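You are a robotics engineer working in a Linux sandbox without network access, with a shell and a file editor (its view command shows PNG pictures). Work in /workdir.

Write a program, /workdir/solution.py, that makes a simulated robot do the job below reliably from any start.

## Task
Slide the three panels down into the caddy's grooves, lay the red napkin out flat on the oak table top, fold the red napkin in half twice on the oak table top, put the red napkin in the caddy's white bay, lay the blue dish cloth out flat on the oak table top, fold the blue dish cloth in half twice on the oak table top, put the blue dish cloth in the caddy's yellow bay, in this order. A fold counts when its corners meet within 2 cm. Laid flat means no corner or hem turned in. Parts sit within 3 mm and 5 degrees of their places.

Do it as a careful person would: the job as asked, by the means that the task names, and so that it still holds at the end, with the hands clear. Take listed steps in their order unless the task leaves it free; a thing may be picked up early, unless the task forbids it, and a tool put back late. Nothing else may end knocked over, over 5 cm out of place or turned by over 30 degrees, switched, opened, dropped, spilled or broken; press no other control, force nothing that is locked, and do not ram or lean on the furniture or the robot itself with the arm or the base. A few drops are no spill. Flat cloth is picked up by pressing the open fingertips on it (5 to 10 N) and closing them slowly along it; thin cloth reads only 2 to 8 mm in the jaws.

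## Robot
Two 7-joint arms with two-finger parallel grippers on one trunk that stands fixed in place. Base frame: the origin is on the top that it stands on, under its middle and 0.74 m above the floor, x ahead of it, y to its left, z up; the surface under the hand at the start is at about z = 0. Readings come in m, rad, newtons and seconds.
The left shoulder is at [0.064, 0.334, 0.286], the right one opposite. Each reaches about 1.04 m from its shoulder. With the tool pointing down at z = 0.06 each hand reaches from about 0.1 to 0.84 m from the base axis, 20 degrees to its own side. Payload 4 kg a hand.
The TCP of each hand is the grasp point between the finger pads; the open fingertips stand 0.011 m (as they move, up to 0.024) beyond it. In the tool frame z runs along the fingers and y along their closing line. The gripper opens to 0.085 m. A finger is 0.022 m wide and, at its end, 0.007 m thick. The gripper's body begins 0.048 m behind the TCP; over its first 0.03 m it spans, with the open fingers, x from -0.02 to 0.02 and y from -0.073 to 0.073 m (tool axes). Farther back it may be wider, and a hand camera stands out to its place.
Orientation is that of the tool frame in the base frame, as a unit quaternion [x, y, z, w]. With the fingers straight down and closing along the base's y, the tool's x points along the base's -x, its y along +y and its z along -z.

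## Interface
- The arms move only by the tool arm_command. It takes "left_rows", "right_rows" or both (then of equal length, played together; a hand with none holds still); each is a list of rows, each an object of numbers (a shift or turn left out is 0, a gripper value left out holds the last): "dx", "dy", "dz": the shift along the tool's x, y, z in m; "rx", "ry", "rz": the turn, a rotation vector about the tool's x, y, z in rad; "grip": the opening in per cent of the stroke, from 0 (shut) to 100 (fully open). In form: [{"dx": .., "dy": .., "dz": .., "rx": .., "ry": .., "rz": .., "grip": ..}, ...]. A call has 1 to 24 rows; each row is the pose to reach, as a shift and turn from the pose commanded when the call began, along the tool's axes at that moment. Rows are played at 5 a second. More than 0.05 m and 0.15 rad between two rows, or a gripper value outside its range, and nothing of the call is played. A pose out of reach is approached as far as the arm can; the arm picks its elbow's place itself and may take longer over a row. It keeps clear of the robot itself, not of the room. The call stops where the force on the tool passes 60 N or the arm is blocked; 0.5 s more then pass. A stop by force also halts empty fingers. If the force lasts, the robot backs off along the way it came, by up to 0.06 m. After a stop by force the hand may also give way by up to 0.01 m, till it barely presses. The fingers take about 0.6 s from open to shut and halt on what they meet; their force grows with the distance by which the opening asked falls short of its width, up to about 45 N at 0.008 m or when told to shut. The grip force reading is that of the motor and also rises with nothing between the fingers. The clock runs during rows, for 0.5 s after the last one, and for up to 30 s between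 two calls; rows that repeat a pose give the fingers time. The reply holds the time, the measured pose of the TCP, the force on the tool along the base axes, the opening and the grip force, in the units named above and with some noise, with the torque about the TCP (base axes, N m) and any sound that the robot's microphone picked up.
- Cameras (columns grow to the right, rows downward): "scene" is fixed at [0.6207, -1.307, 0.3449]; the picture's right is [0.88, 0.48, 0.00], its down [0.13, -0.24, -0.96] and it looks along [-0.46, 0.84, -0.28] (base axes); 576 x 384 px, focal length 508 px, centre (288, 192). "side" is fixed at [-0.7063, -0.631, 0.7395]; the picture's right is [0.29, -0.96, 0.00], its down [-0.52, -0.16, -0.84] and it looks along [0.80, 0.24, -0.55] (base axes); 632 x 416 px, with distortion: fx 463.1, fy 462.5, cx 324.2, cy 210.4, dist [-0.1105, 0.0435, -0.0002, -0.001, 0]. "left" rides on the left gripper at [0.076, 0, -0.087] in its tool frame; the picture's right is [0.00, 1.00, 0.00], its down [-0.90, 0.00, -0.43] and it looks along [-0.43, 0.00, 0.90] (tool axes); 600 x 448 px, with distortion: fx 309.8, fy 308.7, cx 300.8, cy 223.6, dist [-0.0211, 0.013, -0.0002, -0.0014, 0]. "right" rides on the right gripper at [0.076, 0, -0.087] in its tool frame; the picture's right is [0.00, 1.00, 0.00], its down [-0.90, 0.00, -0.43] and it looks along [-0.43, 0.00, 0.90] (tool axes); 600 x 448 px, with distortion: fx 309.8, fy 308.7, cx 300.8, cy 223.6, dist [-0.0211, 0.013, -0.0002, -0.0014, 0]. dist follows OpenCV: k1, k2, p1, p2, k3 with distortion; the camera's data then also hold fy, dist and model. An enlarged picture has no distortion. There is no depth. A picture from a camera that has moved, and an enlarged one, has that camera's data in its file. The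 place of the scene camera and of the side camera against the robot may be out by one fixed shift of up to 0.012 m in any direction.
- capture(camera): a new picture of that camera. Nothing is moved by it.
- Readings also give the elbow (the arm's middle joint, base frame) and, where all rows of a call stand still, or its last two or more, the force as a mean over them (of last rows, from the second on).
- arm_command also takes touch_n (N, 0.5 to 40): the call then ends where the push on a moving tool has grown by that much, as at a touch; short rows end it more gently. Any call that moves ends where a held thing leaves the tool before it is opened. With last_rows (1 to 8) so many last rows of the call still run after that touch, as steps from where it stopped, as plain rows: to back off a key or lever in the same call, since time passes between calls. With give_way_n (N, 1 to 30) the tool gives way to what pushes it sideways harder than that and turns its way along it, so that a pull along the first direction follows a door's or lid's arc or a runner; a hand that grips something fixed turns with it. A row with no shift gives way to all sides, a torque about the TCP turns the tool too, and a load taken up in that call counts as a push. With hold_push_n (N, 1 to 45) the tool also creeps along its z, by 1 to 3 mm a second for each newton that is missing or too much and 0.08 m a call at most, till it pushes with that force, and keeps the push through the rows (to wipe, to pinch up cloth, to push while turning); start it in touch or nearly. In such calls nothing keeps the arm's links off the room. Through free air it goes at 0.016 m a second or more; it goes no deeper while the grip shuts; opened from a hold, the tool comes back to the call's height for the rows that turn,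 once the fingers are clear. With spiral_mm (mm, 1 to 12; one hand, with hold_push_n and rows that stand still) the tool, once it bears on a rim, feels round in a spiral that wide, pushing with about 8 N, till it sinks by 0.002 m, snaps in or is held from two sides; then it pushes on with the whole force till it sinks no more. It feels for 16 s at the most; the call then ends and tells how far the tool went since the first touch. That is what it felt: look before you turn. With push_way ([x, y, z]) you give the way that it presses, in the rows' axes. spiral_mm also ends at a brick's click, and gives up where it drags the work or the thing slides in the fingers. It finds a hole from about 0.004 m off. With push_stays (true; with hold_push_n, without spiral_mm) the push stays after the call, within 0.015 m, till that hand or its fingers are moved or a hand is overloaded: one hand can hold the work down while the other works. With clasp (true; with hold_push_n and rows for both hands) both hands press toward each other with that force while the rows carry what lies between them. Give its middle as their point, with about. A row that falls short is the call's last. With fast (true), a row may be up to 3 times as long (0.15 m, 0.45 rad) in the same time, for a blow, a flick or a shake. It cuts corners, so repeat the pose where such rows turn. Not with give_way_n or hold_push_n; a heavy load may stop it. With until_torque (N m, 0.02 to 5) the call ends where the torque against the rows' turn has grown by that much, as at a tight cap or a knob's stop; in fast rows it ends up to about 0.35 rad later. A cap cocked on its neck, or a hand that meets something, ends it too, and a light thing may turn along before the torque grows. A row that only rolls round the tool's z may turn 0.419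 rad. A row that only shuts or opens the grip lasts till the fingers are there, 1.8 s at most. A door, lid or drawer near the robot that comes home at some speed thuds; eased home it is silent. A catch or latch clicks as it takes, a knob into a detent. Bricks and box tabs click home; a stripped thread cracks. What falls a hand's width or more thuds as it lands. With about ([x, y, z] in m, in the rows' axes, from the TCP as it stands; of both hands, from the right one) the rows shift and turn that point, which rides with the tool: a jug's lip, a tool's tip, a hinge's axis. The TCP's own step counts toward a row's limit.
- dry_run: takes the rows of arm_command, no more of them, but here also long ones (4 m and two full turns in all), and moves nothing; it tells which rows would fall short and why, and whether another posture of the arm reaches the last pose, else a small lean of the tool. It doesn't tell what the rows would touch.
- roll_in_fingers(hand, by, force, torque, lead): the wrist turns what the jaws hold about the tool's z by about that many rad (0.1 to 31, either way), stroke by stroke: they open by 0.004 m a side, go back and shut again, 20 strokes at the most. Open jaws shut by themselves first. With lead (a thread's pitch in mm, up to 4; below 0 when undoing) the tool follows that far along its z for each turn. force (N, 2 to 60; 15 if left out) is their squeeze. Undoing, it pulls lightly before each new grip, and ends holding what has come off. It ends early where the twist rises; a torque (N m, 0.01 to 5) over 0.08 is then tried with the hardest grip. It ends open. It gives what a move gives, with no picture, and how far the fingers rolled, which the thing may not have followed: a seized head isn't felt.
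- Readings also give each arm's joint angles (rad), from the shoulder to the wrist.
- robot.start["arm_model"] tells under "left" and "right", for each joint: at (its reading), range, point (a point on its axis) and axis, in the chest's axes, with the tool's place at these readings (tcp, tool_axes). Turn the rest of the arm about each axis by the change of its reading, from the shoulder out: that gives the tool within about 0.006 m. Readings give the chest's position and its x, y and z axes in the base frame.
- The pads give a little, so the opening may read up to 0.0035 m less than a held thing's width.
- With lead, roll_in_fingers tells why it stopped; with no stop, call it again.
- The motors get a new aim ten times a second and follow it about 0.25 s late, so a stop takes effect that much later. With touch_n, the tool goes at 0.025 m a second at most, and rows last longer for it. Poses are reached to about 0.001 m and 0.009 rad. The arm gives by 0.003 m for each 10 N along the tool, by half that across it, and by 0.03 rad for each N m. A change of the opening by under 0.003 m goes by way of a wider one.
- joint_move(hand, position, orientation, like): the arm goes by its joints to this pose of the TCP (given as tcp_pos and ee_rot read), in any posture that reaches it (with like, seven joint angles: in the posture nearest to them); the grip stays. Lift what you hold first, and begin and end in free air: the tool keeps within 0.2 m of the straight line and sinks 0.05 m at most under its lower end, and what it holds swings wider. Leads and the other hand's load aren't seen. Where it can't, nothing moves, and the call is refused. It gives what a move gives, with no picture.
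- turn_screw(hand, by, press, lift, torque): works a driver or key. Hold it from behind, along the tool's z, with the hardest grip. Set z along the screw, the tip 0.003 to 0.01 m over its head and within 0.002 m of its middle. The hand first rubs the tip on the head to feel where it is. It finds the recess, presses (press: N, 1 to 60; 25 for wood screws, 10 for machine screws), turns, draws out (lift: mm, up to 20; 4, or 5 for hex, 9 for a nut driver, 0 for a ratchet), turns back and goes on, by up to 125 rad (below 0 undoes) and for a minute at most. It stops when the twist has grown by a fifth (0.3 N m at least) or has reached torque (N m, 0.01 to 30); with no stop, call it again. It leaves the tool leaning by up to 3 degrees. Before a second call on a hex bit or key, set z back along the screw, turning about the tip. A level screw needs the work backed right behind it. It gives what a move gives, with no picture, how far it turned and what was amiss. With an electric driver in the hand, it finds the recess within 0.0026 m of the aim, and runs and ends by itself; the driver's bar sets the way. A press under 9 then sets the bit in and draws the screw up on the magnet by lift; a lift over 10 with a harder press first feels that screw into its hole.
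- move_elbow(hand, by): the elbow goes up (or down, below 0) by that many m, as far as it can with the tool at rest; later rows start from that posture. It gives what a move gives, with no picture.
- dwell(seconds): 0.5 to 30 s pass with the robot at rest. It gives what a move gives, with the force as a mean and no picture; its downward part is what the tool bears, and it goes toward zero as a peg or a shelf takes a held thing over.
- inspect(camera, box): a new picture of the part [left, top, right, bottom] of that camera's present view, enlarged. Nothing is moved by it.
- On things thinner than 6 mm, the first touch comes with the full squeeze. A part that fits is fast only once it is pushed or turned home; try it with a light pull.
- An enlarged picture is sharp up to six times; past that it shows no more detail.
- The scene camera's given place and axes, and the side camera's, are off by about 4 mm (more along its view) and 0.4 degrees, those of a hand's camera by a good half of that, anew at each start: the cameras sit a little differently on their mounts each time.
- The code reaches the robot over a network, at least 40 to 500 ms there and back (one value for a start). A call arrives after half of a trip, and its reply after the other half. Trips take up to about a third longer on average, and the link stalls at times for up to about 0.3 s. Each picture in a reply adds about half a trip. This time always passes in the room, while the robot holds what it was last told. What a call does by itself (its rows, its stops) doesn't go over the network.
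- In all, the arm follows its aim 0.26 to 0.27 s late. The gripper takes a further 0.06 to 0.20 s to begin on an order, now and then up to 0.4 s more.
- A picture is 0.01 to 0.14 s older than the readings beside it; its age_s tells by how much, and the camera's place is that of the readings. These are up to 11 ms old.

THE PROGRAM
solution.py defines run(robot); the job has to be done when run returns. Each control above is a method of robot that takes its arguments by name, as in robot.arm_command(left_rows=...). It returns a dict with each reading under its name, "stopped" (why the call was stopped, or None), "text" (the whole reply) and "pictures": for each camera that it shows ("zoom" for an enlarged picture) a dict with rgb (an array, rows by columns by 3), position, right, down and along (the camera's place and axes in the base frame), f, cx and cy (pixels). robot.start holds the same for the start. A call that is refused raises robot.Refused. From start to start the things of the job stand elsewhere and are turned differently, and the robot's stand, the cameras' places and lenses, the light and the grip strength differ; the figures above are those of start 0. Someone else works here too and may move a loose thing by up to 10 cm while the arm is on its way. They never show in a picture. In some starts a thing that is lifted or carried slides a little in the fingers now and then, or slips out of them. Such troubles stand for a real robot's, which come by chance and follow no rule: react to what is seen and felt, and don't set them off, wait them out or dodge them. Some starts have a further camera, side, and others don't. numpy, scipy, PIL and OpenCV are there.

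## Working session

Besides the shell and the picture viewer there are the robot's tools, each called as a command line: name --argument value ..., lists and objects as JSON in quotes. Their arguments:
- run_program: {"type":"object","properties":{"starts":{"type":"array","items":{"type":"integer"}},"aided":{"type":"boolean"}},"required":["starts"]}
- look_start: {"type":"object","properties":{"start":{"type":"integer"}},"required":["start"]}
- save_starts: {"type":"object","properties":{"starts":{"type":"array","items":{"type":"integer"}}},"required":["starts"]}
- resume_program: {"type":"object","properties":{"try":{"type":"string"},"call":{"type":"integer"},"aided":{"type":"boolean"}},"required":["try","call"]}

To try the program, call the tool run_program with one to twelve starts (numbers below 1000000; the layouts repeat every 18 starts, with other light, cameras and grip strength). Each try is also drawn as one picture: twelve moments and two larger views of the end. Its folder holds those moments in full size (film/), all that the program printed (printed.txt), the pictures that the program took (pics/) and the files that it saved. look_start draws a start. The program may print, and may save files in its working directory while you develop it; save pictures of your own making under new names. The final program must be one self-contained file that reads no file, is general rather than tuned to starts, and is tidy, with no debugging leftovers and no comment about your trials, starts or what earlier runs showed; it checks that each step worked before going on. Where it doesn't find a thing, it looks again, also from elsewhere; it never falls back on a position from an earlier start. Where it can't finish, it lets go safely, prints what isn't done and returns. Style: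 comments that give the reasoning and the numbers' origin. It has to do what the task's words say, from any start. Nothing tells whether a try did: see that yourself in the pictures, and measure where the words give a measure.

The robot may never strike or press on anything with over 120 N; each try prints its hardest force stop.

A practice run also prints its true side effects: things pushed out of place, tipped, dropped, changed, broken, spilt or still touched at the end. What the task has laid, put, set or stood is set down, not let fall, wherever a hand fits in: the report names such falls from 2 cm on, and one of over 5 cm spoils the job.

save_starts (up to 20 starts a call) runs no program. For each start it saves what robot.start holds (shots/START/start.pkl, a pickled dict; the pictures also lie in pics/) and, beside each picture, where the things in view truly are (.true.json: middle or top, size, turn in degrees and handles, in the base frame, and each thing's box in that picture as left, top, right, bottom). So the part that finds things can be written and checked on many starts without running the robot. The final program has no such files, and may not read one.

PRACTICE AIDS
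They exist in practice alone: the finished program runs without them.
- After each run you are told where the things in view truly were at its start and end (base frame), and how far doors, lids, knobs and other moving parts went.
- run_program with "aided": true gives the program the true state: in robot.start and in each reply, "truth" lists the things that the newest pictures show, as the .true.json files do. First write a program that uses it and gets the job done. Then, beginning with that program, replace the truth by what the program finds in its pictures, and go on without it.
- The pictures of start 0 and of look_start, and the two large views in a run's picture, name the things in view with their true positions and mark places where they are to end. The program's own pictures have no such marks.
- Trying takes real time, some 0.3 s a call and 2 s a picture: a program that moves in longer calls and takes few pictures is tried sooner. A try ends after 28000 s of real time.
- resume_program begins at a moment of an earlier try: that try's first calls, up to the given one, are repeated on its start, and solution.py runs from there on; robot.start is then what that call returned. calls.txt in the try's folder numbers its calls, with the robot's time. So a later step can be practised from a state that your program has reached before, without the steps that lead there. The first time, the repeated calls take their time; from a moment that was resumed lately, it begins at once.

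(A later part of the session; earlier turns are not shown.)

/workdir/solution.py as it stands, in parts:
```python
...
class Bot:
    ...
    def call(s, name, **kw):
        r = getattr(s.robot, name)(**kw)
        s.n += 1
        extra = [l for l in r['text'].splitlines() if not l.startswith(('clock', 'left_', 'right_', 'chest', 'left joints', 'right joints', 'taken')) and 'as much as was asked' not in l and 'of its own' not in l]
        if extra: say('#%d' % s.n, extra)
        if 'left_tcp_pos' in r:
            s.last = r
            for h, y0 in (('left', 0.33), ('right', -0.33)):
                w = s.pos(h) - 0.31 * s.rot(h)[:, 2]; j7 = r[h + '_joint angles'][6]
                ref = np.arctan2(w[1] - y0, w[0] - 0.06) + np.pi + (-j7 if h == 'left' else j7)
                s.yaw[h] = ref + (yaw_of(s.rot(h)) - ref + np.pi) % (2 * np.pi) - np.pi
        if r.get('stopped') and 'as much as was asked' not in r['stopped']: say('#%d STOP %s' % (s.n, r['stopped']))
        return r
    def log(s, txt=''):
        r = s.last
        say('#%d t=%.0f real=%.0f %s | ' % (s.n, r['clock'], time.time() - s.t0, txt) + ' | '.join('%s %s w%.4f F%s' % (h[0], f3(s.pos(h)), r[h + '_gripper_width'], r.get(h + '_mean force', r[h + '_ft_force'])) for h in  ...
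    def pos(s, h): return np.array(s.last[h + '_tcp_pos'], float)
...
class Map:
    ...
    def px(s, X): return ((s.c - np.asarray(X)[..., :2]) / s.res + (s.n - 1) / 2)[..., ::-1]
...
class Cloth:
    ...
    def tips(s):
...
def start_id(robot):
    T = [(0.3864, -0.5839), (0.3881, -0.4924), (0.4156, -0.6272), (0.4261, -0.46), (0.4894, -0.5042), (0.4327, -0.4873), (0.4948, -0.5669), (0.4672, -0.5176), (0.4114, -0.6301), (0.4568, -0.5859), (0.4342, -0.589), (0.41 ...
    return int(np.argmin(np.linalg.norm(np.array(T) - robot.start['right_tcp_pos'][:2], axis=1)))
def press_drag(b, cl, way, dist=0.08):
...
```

View /workdir/dev/v/a.jpg

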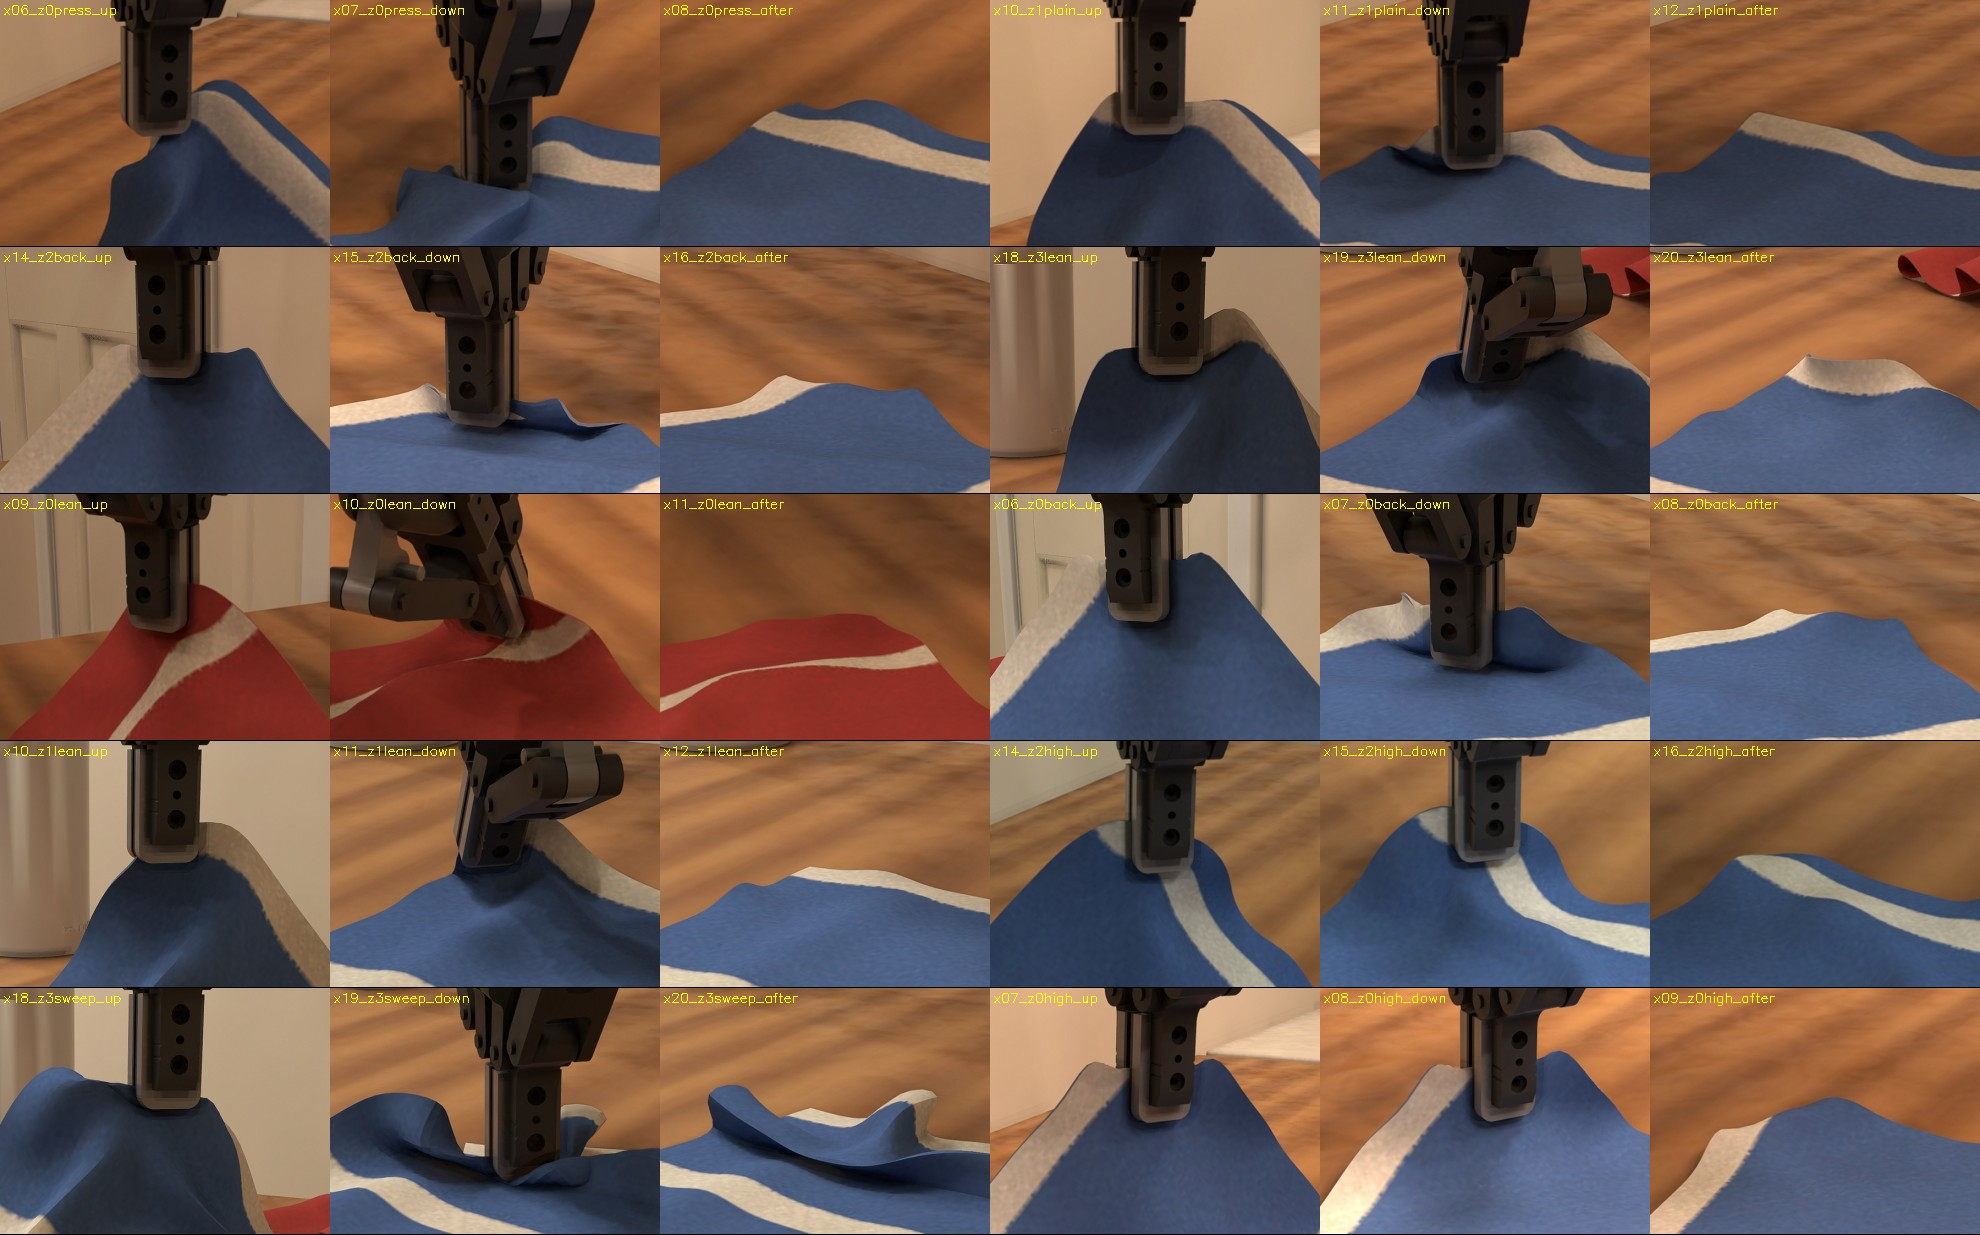

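```bash
cd /workdir; python3 - <<'E'
import cv2,glob,numpy as np
rows=[]
for s in (1,5):
    fs=sorted(glob.glob(f'runs/007_start{s}/x*_c[0-3].jpg'))+glob.glob(f'runs/007_start{s}/x*fend.jpg')
    rows.append(np.hstack([cv2.imread(f)[70:470,70:470] for f in fs]))
r=[]
for s,a in ((3,'it1'),(3,'fdrag'),(7,'it2'),(7,'fdrag'),(9,'fend')):
    r.append(cv2.imread(glob.glob(f'runs/007_start{s}/x*_{a}.jpg')[0])[70:470,70:470])
rows.append(np.hstack(r))
r=[]
for s,a in ((2,'it2'),(2,'fdrag'),(10,'it2'),(10,'fdrag'),(0,'fend')):
    r.append(cv2.imread(glob.glob(f'runs/007_start{s}/x*_{a}.jpg')[0])[70:470,70:470])
rows.append(np.hstack(r))
cv2.imwrite('dev/v/a.jpg',np.vstack(rows))
E
```

```text
(no output)
```

View /workdir/dev/v/a.jpg

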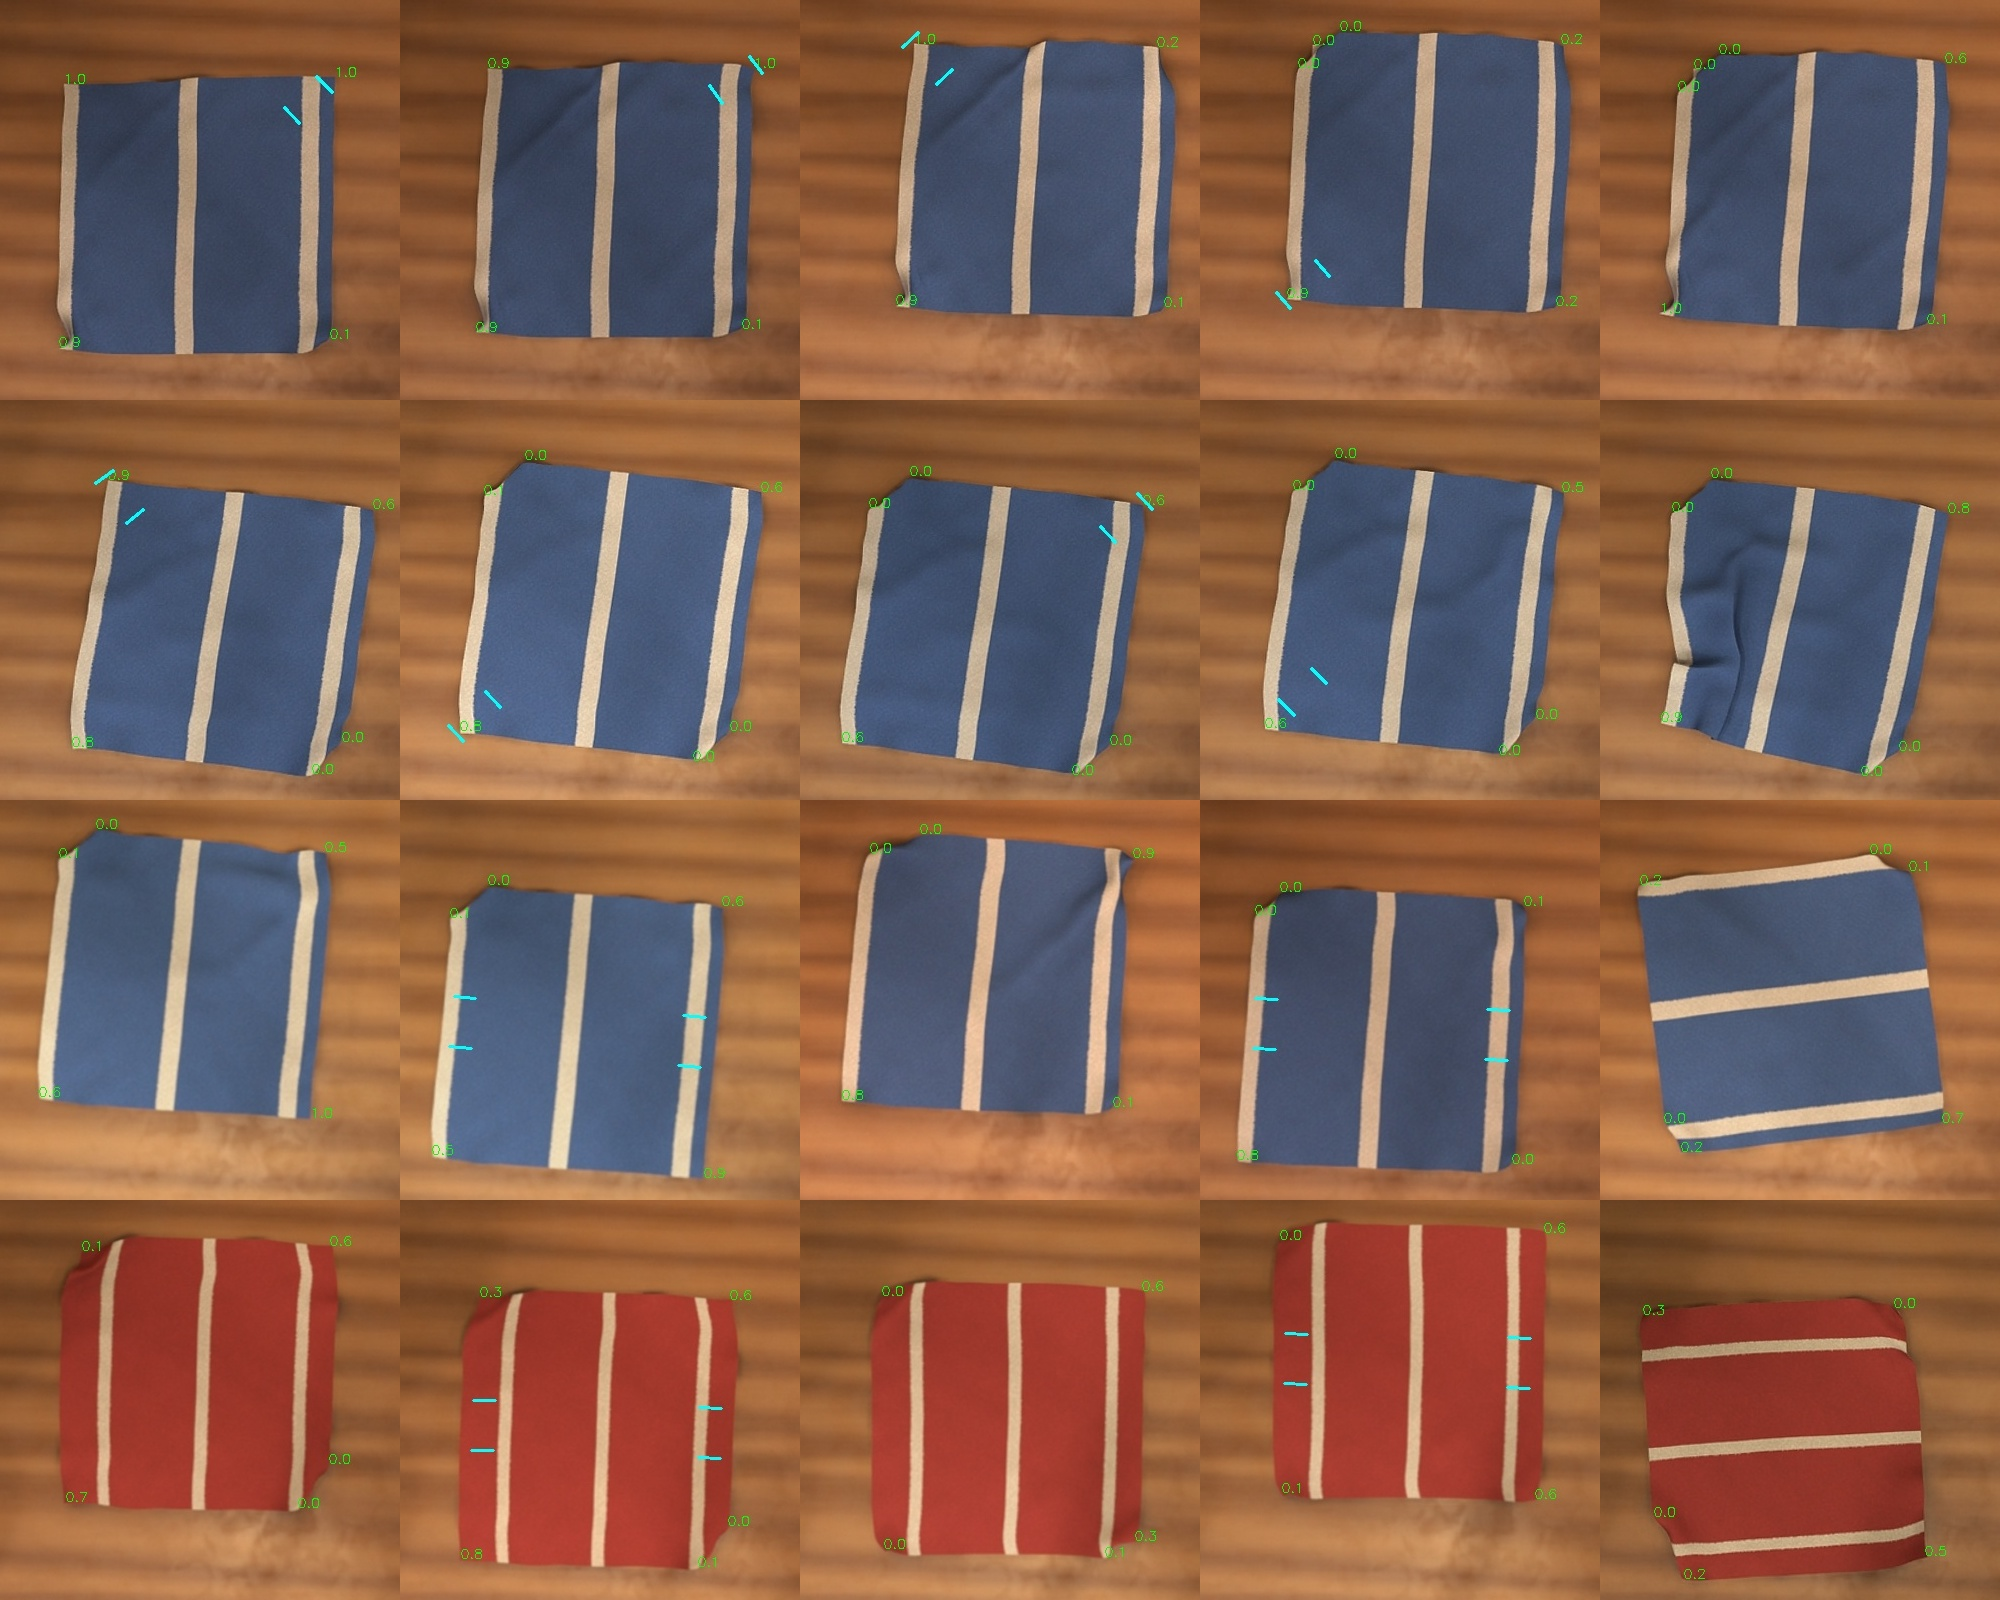

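```bash
cd /workdir; python3 - <<'E'
import cv2,glob,numpy as np
R=[[],[],[],[]]
for s in (2,10,6,3,7,15):
    g=lambda a: sorted(glob.glob(f'runs/007_start{s}/x*_{a}.jpg'))
    R[0].append(cv2.imread(g('fold1')[0])[150:390,105:435])
    R[1].append(cv2.resize(cv2.imread(g('fend')[0])[170:370,170:370],(330,330)))
    im=cv2.imread(g('zhang')[1]); R[2].append(cv2.resize(im[110:240,320:450],(330,330),interpolation=cv2.INTER_CUBIC))
cv2.imwrite('dev/v/a.jpg',np.vstack([np.hstack(r) for r in R[:3]]))
E
for s in 2 10 6 3 7 15; do grep pinched runs/007_start$s/log.txt | tail -1 | cut -c1-220; done
```

```text
#62 t=189 real=346 pinched | l [0.38, 0.36, 0.3] w0.0850 F[-0.03, -0.11, -0.01] | r [0.396, -0.0, 0.026] w0.0039 F[-0.45, -0.88, 9.49]
#64 t=185 real=319 pinched | l [0.38, 0.36, 0.3] w0.0850 F[-0.03, -0.03, -0.06] | r [0.392, 0.0, 0.026] w0.0043 F[0.19, -0.72, 9.38]
#102 t=331 real=775 pinched | l [0.381, 0.361, 0.299] w0.0853 F[0.11, -0.02, 0.01] | r [0.388, 0.004, 0.026] w0.0028 F[0.02, -0.36, 11.19]
#50 t=145 real=236 pinched | l [0.383, 0.359, 0.301] w0.0849 F[-0.09, 0.04, -0.03] | r [0.433, -0.072, 0.026] w0.0030 F[-0.06, -0.62, 11.18]
#62 t=178 real=326 pinched | l [0.382, 0.362, 0.304] w0.0849 F[0.08, 0.06, -0.19] | r [0.431, -0.072, 0.026] w0.0110 F[-0.1, -1.22, 10.05]
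#62 t=185 real=314 pinched | l [0.38, 0.359, 0.301] w0.0853 F[-0.08, 0.03, 0.01] | r [0.431, -0.068, 0.026] w0.0072 F[0.37, 0.32, 9.9]
```

View /workdir/dev/v/a.jpg

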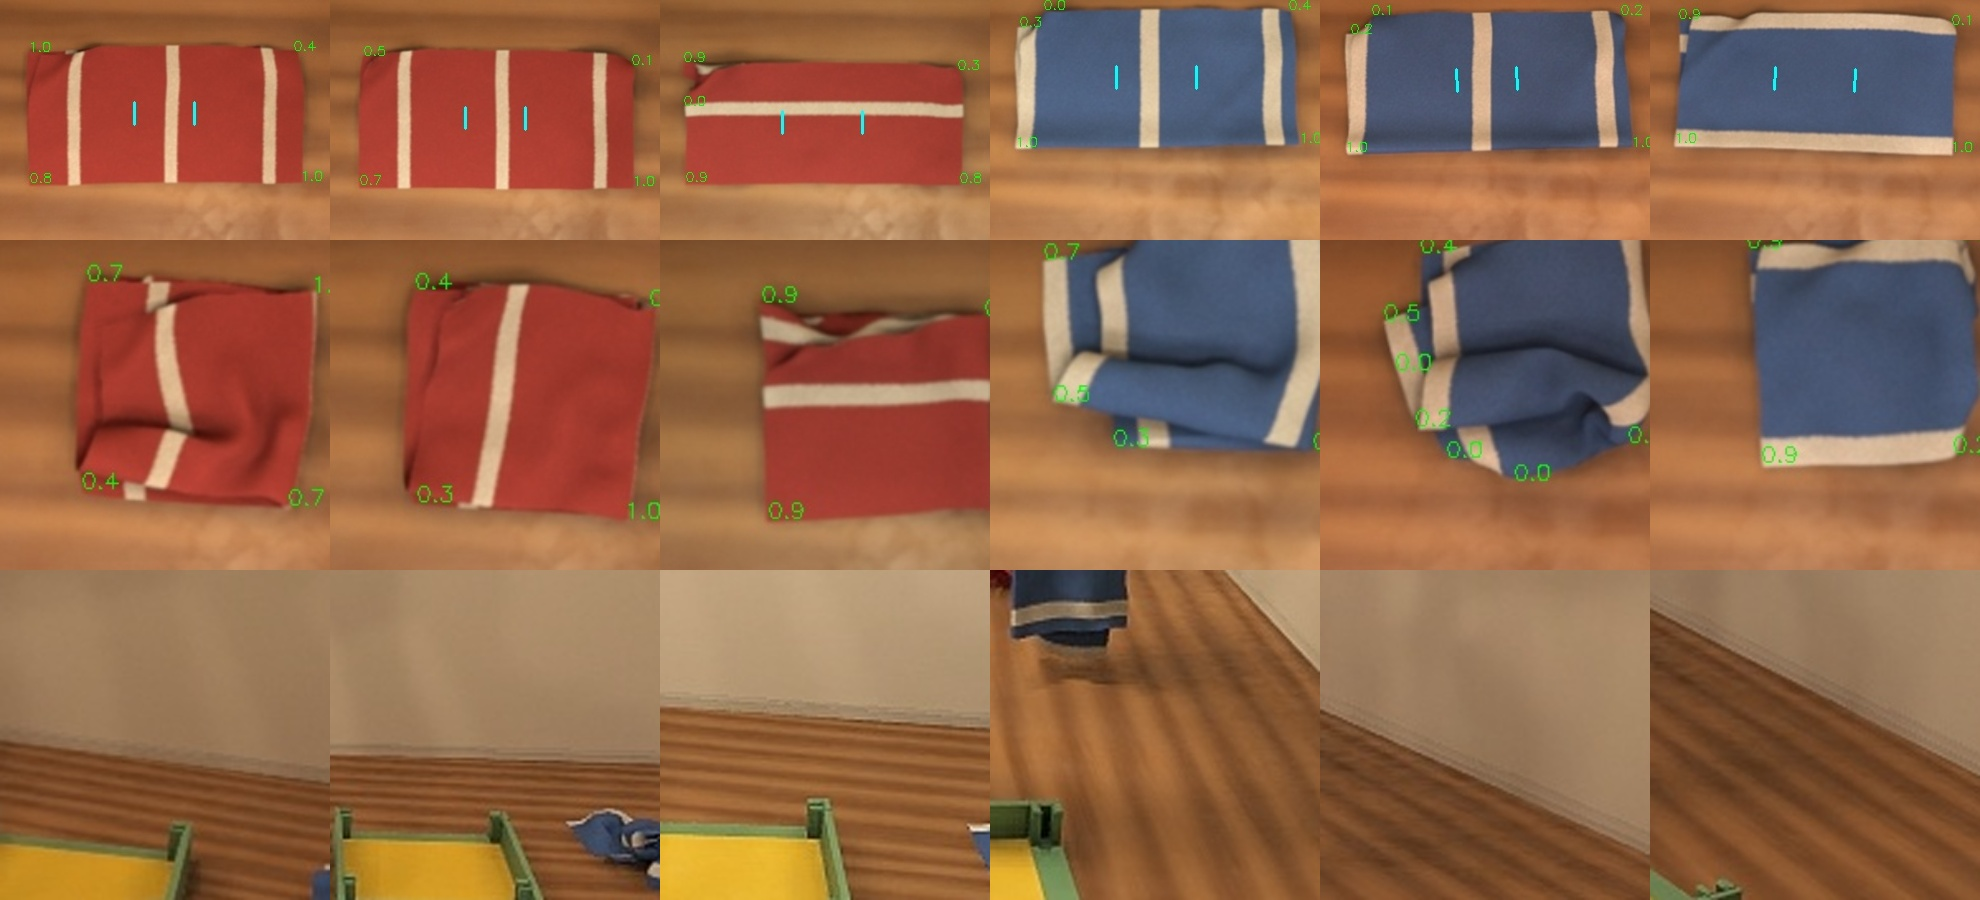

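```bash
cd /workdir
mkdir -p src; cat > src/a_core.py <<'E'
import cv2
import numpy as np
from scipy.optimize import least_squares
from scipy.spatial.transform import Rotation

# ---------------------------------------------------------------------------------------------
# Geometry. Metres, radians and newtons, in the base frame.
# ---------------------------------------------------------------------------------------------

HANDS = ('left', 'right')
OTHER = {'left': 'right', 'right': 'left'}
SIDE = {'left': 1, 'right': -1}
BASE = {'left': np.array([0.06, 0.33]), 'right': np.array([0.06, -0.33])}    # the arms' first axes
SHOULDER_Z, UPPER_ARM, FOREARM, HAND = 0.286, 0.42, 0.314, 0.31              # from the arm model
CAMERA = np.array([0.076, 0.0, -0.087])      # the hand camera in the tool frame
TIP = 0.025                                  # TCP height at which half-shut fingertips touch the table
STROKE = 0.085
WALL_X = 0.70                                # a wall stands behind the table's far edge
CRUISE = 0.17                                # TCP height that clears everything on the table
UPRIGHT = np.zeros(2)


class Trouble(Exception):
    """A move did not go as planned; the step that asked for it lets go and looks again."""


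class GiveUp(Exception):
    """A step has used up its attempts."""


def unit(v):
    v = np.asarray(v, float)
    return v / (np.linalg.norm(v) + 1e-12)


def norm(v):
    return float(np.linalg.norm(v))


def perp(v):
    return np.array([-v[1], v[0]])


def heading(v):
    return float(np.arctan2(v[1], v[0]))


def direction(angle):
    return np.array([np.cos(angle), np.sin(angle)])


def wrap(angle, period=2 * np.pi):
    return (angle + period / 2) % period - period / 2


def turned(v, angle):
    return np.cos(angle) * np.asarray(v) + np.sin(angle) * perp(v)


def at(xy, z):
    return np.array([xy[0], xy[1], z], float)


class Pose:
    """A hand's pose: TCP, yaw, lean and jaw opening (None holds the last one).

    At yaw 0 the jaws close along y and the camera is on the -x side. The lean is a level vector
    that points the way the wrist is tipped; its length is the angle from the vertical."""

    def __init__(self, p, yaw, lean=UPRIGHT, gap=None):
        self.p, self.yaw, self.lean, self.gap = np.array(p, float), yaw, np.array(lean, float), gap

    @property
    def R(self):
        tip = Rotation.from_rotvec(at(perp(self.lean), 0)) * Rotation.from_rotvec([0, 0, self.yaw])
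        return tip.as_matrix() @ np.diag([-1.0, 1.0, -1.0])

    def but(self, xy=None, z=None, shift=(0, 0), rise=0.0, **changes):
        p = at(self.p if xy is None else xy, self.p[2] if z is None else z) + at(shift, rise)
        return Pose(**{'p': p, 'yaw': self.yaw, 'lean': self.lean, 'gap': self.gap, **changes})

    def toward(self, other, f):
        return Pose(self.p + f * (other.p - self.p), self.yaw + f * (other.yaw - self.yaw),
                    self.lean + f * (other.lean - self.lean), other.gap)


def wrist(pose):
    return pose.p - HAND * pose.R[:, 2]


def yaw_range(hand, pose):
    """The last joint has one turn of travel, which ends where the camera faces the arm's base."""
    bearing = heading(wrist(pose)[:2] - BASE[hand])
    return bearing + 0.17, bearing + 2 * np.pi - 0.17


def reachable(hand, pose):
    """The elbow's range keeps the wrist 0.25 to 0.72 m from the shoulder; 1 cm is kept in hand."""
    low, high = yaw_range(hand, pose)
    far = max(wrist(pose)[0] + 0.06, (pose.p + pose.R @ CAMERA)[0] + 0.04)
    span = norm(wrist(pose) - at(BASE[hand], SHOULDER_Z))
    return 0.26 < span < 0.71 and low <= pose.yaw <= high and far < WALL_X


def yaws_for(hand, xy, closing, lean=UPRIGHT, z=TIP):
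    """The yaws at which the hand can stand at xy with its jaws closing along the given line."""
    yaws = heading(closing) + np.pi / 2 + np.pi * np.arange(-3, 4)
    return [yaw for yaw in yaws if reachable(hand, Pose(at(xy, z), yaw, lean))]


# Spheres (x, y, z, radius; tool frame) round fingers, knuckles, wrist and camera housing.
HAND_BALLS = np.array([
    [0, 0.03, -0.005, 0.02], [0, -0.03, -0.005, 0.02], [0, 0.047, -0.06, 0.027], [0, -0.047, -0.06, 0.027],
    [0, 0, -0.1, 0.045], [0, 0, -0.15, 0.047], [0, 0, -0.2, 0.047], [0, 0, -0.25, 0.047], [0, 0, -0.31, 0.06],
    [0.078, 0, -0.095, 0.04], [0.055, 0.028, -0.165, 0.027], [0.055, -0.028, -0.165, 0.027]])


def arm_balls(hand, pose):
    """Spheres along a whole arm, with the elbow up as the arm carries it."""
    shoulder, w = at(BASE[hand], SHOULDER_Z), wrist(pose)
    span, u = norm(w - shoulder), unit(w - shoulder)
    along = np.clip((UPPER_ARM ** 2 - FOREARM ** 2 + span ** 2) / (2 * span), -UPPER_ARM, UPPER_ARM)
    elbow = shoulder + along * u + np.sqrt(UPPER_ARM ** 2 - along ** 2) * unit([0, 0, 1] - u[2] * u)
    t = np.linspace(0, 1, 7)[1:, None]
    centres = np.vstack([pose.p + HAND_BALLS[:, :3] @ pose.R.T, w + (elbow - w) * t, elbow + (shoulder - elbow) * t])
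    return centres, np.r_[HAND_BALLS[:, 3], [0.048] * 12]


def clearance(poses):
    """The least distance between the two arms. The robot's own guard leaves out the hand cameras."""
    (a, ra), (b, rb) = (arm_balls(hand, poses[hand]) for hand in HANDS)
    return (np.linalg.norm(a[:, None] - b[None], axis=2) - ra[:, None] - rb[None]).min()


# ---------------------------------------------------------------------------------------------
# Moving the arms
# ---------------------------------------------------------------------------------------------

PARKED = {'left': Pose([0.38, 0.38, 0.3], 1.25 * np.pi, gap=STROKE),
          'right': Pose([0.40, -0.38, 0.3], 0.75 * np.pi, gap=STROKE)}


class Arms:
    """Turns waypoints in the base frame into arm_command rows and keeps the latest readings."""

    def __init__(self, robot):
        self.robot, self.reading = robot, robot.start

    def call(self, control, **arguments):
        try:
            reply = getattr(self.robot, control)(**arguments)
        except self.robot.Refused as refusal:
            raise Trouble('%s refused: %s' % (control, refusal))
        if 'left_tcp_pos' in reply:
            self.reading = reply
        dev_call(self, control, reply)  #DEV
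        return reply

    def width(self, hand):
        return self.reading[hand + '_gripper_width']

    def force(self, hand):
        return np.array(self.reading.get(hand + '_mean force', self.reading[hand + '_ft_force']), float)

    def frame(self, hand):
        return np.array(self.reading[hand + '_tcp_pos'], float), Rotation.from_quat(self.reading[hand + '_ee_rot']).as_matrix()

    def pose(self, hand):
        p, R = self.frame(hand)
        pose = Pose(p, 0.0, unit(-R[:2, 2]) * np.arccos(np.clip(-R[2, 2], -1, 1)))
        yaw = -Rotation.from_matrix(pose.R.T @ R).as_rotvec()[2]
        # The last joint's reading tells which of the yaws a full turn apart this one is.
        rough = heading(wrist(pose)[:2] - BASE[hand]) + np.pi - SIDE[hand] * self.reading[hand + '_joint angles'][6]
        return pose.but(yaw=rough + wrap(yaw - rough))

    def poses(self):
        return {hand: self.pose(hand) for hand in HANDS}

    @staticmethod
    def rows_between(start, ways, step):
        """Cuts waypoints (a pose or a list for each hand) into rows within the 0.05 m, 0.15 rad limit."""
        ways = {hand: way if isinstance(way, list) else [way] for hand, way in ways.items()}
        rows, now = [], start
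        for k in range(max(map(len, ways.values()))):
            goal = {hand: way[min(k, len(way) - 1)] for hand, way in ways.items()}
            count = max(max(norm(g.p - now[h].p) / step, np.hypot(g.yaw - now[h].yaw, norm(g.lean - now[h].lean)) / 0.13)
                        for h, g in goal.items())
            count = max(1, int(np.ceil(count)))
            rows += [{h: now[h].toward(g, i / count) for h, g in goal.items()} for i in range(1, count + 1)]
            now = goal
        return rows

    @staticmethod
    def keeps_apart(start, rows, room):
        """True if the arms stay that far apart, or at least come no nearer than they start."""
        room = min(room, clearance(start) - 0.003)
        return all(clearance({**start, **row}) >= room for row in rows)

    def move(self, ways, step=0.04, **options):
        """Plays the waypoints at `step` metres a row (5 rows a second). Returns True if a touch ended it."""
        rows = self.rows_between(self.poses(), ways, step)
        if not self.keeps_apart(self.poses(), rows, 0.005):
            raise Trouble('the arms would meet')
        size = int(np.ceil(len(rows) / np.ceil(len(rows) / 24)))
        for first in range(0, len(rows), size):
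            part = rows[first:first + size]
            commands = {hand + '_rows': [self.row(hand, row[hand]) for row in part] for hand in ways}
            stopped = self.call('arm_command', **commands, **options)['stopped']
            if stopped and 'as much as was asked' in stopped:
                return True
            if stopped:
                raise Trouble(stopped)
            if 'hold_push_n' not in options and any(norm(self.pose(h).p - part[-1][h].p) > 0.015 for h in ways):
                raise Trouble('a hand fell short')
        return False

    def row(self, hand, pose):
        p, R = self.frame(hand)
        values = np.r_[R.T @ (pose.p - p), Rotation.from_matrix(R.T @ pose.R).as_rotvec()]
        row = dict(zip(('dx', 'dy', 'dz', 'rx', 'ry', 'rz'), map(float, values)))
        if pose.gap is not None:
            row['grip'] = float(np.clip(100 * pose.gap / STROKE, 0, 100))
        return row

    def travel(self, goals):
        """Takes the hands up, across and to their goals, in the first order that keeps the arms apart."""
        now = self.poses()
        up = {h: now[h].but(z=max(now[h].p[2], CRUISE)) for h in HANDS}
        over = {h: g.but(z=max(g.p[2], CRUISE)) for h, g in goals.items()}
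        over = {**up, **over}
        aside = {h: PARKED[h].but(yaw=up[h].yaw, gap=None) for h in HANDS}
        swung = {h: PARKED[h].but(yaw=over[h].yaw, gap=None) for h in HANDS}
        plans = [[over]]
        for first in HANDS:
            second = OTHER[first]
            plans.append([{first: over[first], second: up[second]}, over])
            plans.append([{first: up[first], second: aside[second]}, {first: over[first], second: swung[second]}, over])
        plans += [[aside, swung, {first: over[first], OTHER[first]: swung[OTHER[first]]}, over] for first in HANDS]
        ends = [{**over, **goals}] if any(g.p[2] < CRUISE for g in goals.values()) else []
        lift = [up] if any(now[h].p[2] < CRUISE - 0.005 for h in HANDS) else []
        room = min(0.03, clearance({**over, **goals}) - 0.003)
        options = []
        for plan in plans:
            ways = {h: [stage[h] for stage in lift + plan + ends] for h in HANDS}
            rows = self.rows_between(now, ways, 0.045)
            if self.keeps_apart(now, rows, room):
                options.append((len(rows), ways))
                if plan is plans[0]:
                    break
        if not options:
            raise Trouble('no way past the other arm')
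        self.move(min(options, key=lambda option: option[0])[1], step=0.045)

    def picture(self, camera, box=None):
        if box is None:
            return self.call('capture', camera=camera)['pictures'][camera]
        return self.call('inspect', camera=camera, box=[int(v) for v in box])['pictures']['zoom']
E
cat > dev/hooks.py <<'E'

import time, pickle, traceback
LOG = open('log.txt', 'w'); DEV = dict(n=0, k=0, t0=time.time(), truth=None, clock=0)
def f3(v): return np.round(np.asarray(v, float), 3).tolist()
def say(*a): print('#%d t=%.0f' % (DEV['n'], DEV['clock']), *a, file=LOG, flush=True)
def dev_call(arms, control, r):
    DEV['n'] += 1; DEV['clock'] = arms.reading['clock']
    if r.get('truth'): DEV['truth'] = r['truth']
    extra = [l for l in r['text'].splitlines() if not l.startswith(('clock', 'left_', 'right_', 'chest', 'left joints', 'right joints', 'taken', 'truth')) and 'as much as was asked' not in l and 'of its own' not in l]
    if extra: say([e[:200] for e in extra])
def state(arms, txt=''):
    say(txt, 'real=%.0f' % (time.time() - DEV['t0']), ' | '.join('%s %s w%.4f F%s' % (h[0], f3(arms.pose(h).p), arms.width(h), np.round(arms.force(h), 1).tolist()) for h in HANDS))
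def keep(pic, name, raw=True):
    DEV['k'] += 1
    if raw:
        q = dict(pic); q['rgb'] = cv2.imencode('.png', pic['rgb'])[1]; q['truth'] = DEV['truth']
        pickle.dump(q, open('p%03d_%s.pkl' % (DEV['k'], name), 'wb'))
    return 'x%03d_%s.jpg' % (DEV['k'], name)
def show(pic, name, raw=False):
    cv2.imwrite(keep(pic, name, raw), pic['rgb'][:, :, ::-1])
def draw(cl, marks=(), txt=''):
    im = cl.view.rgb.copy(); px = lambda p: tuple(np.round(cl.view.pixel(p)).astype(int).tolist())
    if cl.area:
        for t in cl.tips(): cv2.putText(im, '%.1f' % t.quality, px(t.p - 0.012 * t.inward), 0, 0.4, (0, 255, 0), 1)
        q = cl.quad()
        if q is not None:
            for c, m in zip(q.corners, q.missing):
                cv2.circle(im, px(c), 2, (255, 255, 0), -1); cv2.putText(im, '%.0f' % (1000 * m), px(c + 0.03 * unit(cl.centre - c)), 0, 0.5, (255, 255, 0), 1)
            txt = ' '.join('%.0f' % (1000 * s) for s in q.sides) + ' b%.0f ' % (1000 * q.bulge) + txt
        for p, d, w in marks:
            for sgn in (1, -1):
                f = p + sgn * d * w / 2
                cv2.line(im, px(f - 0.011 * perp(d)), px(f + 0.011 * perp(d)), (0, 255, 255), 2)
    cv2.putText(im, 'A%.0f %s' % (cl.area * 1e4, txt), (5, im.shape[0] - 10), 0, 0.7, (255, 255, 255), 2)
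    cv2.imwrite(cl.name, im[:, :, ::-1])
def start_id(robot):
    T = [(0.3864, -0.5839), (0.3881, -0.4924), (0.4156, -0.6272), (0.4261, -0.46), (0.4894, -0.5042), (0.4327, -0.4873), (0.4948, -0.5669), (0.4672, -0.5176), (0.4114, -0.6301), (0.4568, -0.5859), (0.4342, -0.589), (0.4111, -0.4734), (0.4644, -0.5921), (0.4607, -0.6277), (0.4963, -0.5318), (0.4828, -0.577), (0.3738, -0.4907), (0.4478, -0.5532)]
    return int(np.argmin(np.linalg.norm(np.array(T) - robot.start['right_tcp_pos'][:2], axis=1)))
E
cat > dev/build.py <<'E'
"""build.py [exp.py | final | dev] : writes solution.py"""
import sys, glob, re
mode = sys.argv[1] if len(sys.argv) > 1 else 'dev'
src = '\n\n'.join(open(f).read().rstrip('\n') + '\n' for f in sorted(glob.glob('/workdir/src/*.py')))
if mode == 'final':
    src = ''.join(l for l in src.splitlines(True) if '#DEV' not in l)
else:
    src += open('/workdir/dev/hooks.py').read()
    if mode != 'dev': src += open(mode).read()
    src += '''
_run = run
def run(robot):
    try: _run(robot)
    except Exception: say(traceback.format_exc()); print('EXC', traceback.format_exc().splitlines()[-1])
    say('END real=%.0f' % (time.time() - DEV['t0']))
'''
out = sys.argv[2] if len(sys.argv) > 2 else '/workdir/solution.py'
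open(out, 'w').write(src); compile(src, 'solution', 'exec')
print(len(src.splitlines()), 'lines')
E
grep -h "STOP\|left the" runs/00[67]_start*/log.txt | sed 's/#[0-9]* //' | cut -c1-260 | sort | uniq -c | sort -rn | head -20
```

```text
      2 STOP stopped in row 9 (left hand): the arm was blocked (hand on the other arm); the commanded pose is now the measured one
      2 STOP stopped in row 3 (right hand): the held thing left the tool; the commanded pose is now the measured one
      1 ['stops so far: 4, the hardest at 60 N', 'stopped in row 3 (right hand): the held thing left the tool; the commanded pose is now the measured one']
      1 ['stopped in row 7 (left hand): the held thing left the tool; the commanded pose is now the measured one']
      1 ['stopped in row 6 (right hand): the held thing left the tool; the commanded pose is now the measured one']
      1 ['stopped in row 3 (right hand): the held thing left the tool; the commanded pose is now the measured one']
      1 STOP stopped in row 8 (right hand): the force on the tool passed its limit at 60 N (the readings are from after the stop) (hand on the other arm); the commanded pose is now the measured one
      1 STOP stopped in row 7 (left hand): the held thing left the tool; the commanded pose is now the measured one
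      1 STOP stopped in row 6 (right hand): the held thing left the tool; the commanded pose is now the measured one
      1 STOP stopped in row 3 (left hand): the arm was blocked (hand on the other arm); the commanded pose is now the measured one
      1 STOP stopped in row 21 (right hand): the arm was blocked; the commanded pose is now the measured one
      1 STOP stopped in row 19 (right hand): the arm was blocked (hand on the other arm); the commanded pose is now the measured one
      1 STOP stopped in row 10 (right hand): the force on the tool passed its limit at 68 N (the readings are from after the stop) (hand on the other arm); the commanded pose is now the measured one
      1 STOP stopped in row 1 (left hand): the arm was blocked (hand on the other arm); the commanded pose is now the measured one
```

```bash
cd /workdir; grep -B2 -A2 "STOP.*left the tool" runs/00[67]_start*/log.txt | cut -c1-230 | head -30; grep -h "mean" runs/007_start3/calls.txt | head -3; python3 - <<'E'
import pickle
d=pickle.load(open('shots/0/start.pkl','rb')); print([k for k in d])
E
tail -5 runs/007_start3/calls.txt | cut -c1-300
```

```text
runs/006_start10/log.txt-#29 t=84 real=189 pinched | l [0.328, 0.138, 0.025] w0.0019 F[-0.64, -0.87, 7.15] | r [0.53, 0.035, 0.025] w0.0015 F[-0.85, -1.18, 7.05]
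runs/006_start10/log.txt-#30 ['stopped in row 3 (right hand): the held thing left the tool; the commanded pose is now the measured one']
runs/006_start10/log.txt:#30 STOP stopped in row 3 (right hand): the held thing left the tool; the commanded pose is now the measured one
runs/006_start10/log.txt-#37 t=114 real=256 taut | l [0.211, 0.19, 0.344] w0.0019 F[-0.6, -0.5, 0.4] | r [0.21, -0.189, 0.346] w0.0008 F[-0.9, -0.3, 0.6]
runs/006_start10/log.txt-it 3 0.0284 1.69
--
runs/006_start11/log.txt-#15 t=52 real=128 pinched | l [0.28, 0.0, 0.026] w0.0008 F[-0.93, -0.9, 7.09] | r [0.373, -0.169, 0.026] w0.0074 F[-1.08, 0.65, 7.05]
runs/006_start11/log.txt-#16 ['stopped in row 7 (left hand): the held thing left the tool; the commanded pose is now the measured one']
runs/006_start11/log.txt:#16 STOP stopped in row 7 (left hand): the held thing left the tool; the commanded pose is now the measured one
runs/006_start11/log.txt-#21 t=76 real=205 taut | l [0.57, 0.19, 0.344] w0.0000 F[-0.4, -0.2, 0.0] | r [0.57, -0.19, 0.346] w0.0018 F[0.4, -0.3, 0.1]
runs/006_start11/log.txt-it 1 0.0288 1.35
--
runs/006_start13/log.txt-#16 t=54 real=143 pinched | l [0.358, -0.054, 0.028] w0.0025 F[1.39, 0.2, 7.02] | r [0.383, -0.192, 0.026] w0.0013 F[0.05, -0.6, 7.21]
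runs/006_start13/log.txt-#18 ['stopped in row 6 (right hand): the held thing left the tool; the commanded pose is now the measured one']
runs/006_start13/log.txt:#18 STOP stopped in row 6 (right hand): the held thing left the tool; the commanded pose is now the measured one
runs/006_start13/log.txt-#18 t=59 real=167 taut | l [0.579, 0.008, 0.341] w0.0025 F[-0.6, 0.4, -0.3] | r [0.562, -0.151, 0.341] w0.0000 F[-0.1, -0.6, -0.4]
runs/006_start13/log.txt-it 1 0.0357 0.85
--
runs/006_start13/log.txt-#34 t=111 real=261 pinched | l [0.355, 0.093, 0.027] w0.0017 F[0.39, 0.76, 6.83] | r [0.428, -0.015, 0.026] w0.0067 F[0.65, 0.1, 6.91]
runs/006_start13/log.txt-#35 ['stops so far: 4, the hardest at 60 N', 'stopped in row 3 (right hand): the held thing left the tool; the commanded pose is now the measured one']
runs/006_start13/log.txt:#35 STOP stopped in row 3 (right hand): the held thing left the tool; the commanded pose is now the measured one
runs/006_start13/log.txt-#36 ['stops so far: 4, the hardest at 60 N']
runs/006_start13/log.txt-#37 ['stops so far: 4, the hardest at 60 N']
['stopped', 'text', 'clock', 'left_tcp_pos', 'left_ee_rot', 'left_ft_force', 'left_ft_torque', 'left_gripper_width', 'left_grip_force', 'left_joint angles', 'left_elbow', 'right_tcp_pos', 'right_ee_rot', 'right_ft_force', 'right_ft_torque', 'right_gripper_width', 'right_grip_force', 'right_joint angles', 'right_elbow', 'chest position', 'chest axes', 'pictures', 'arm_model']
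52 146.6 s capture
53 151.2 s arm_command
54 154.3 s arm_command
55 157.3 s arm_command
56 157.4 s inspect
```

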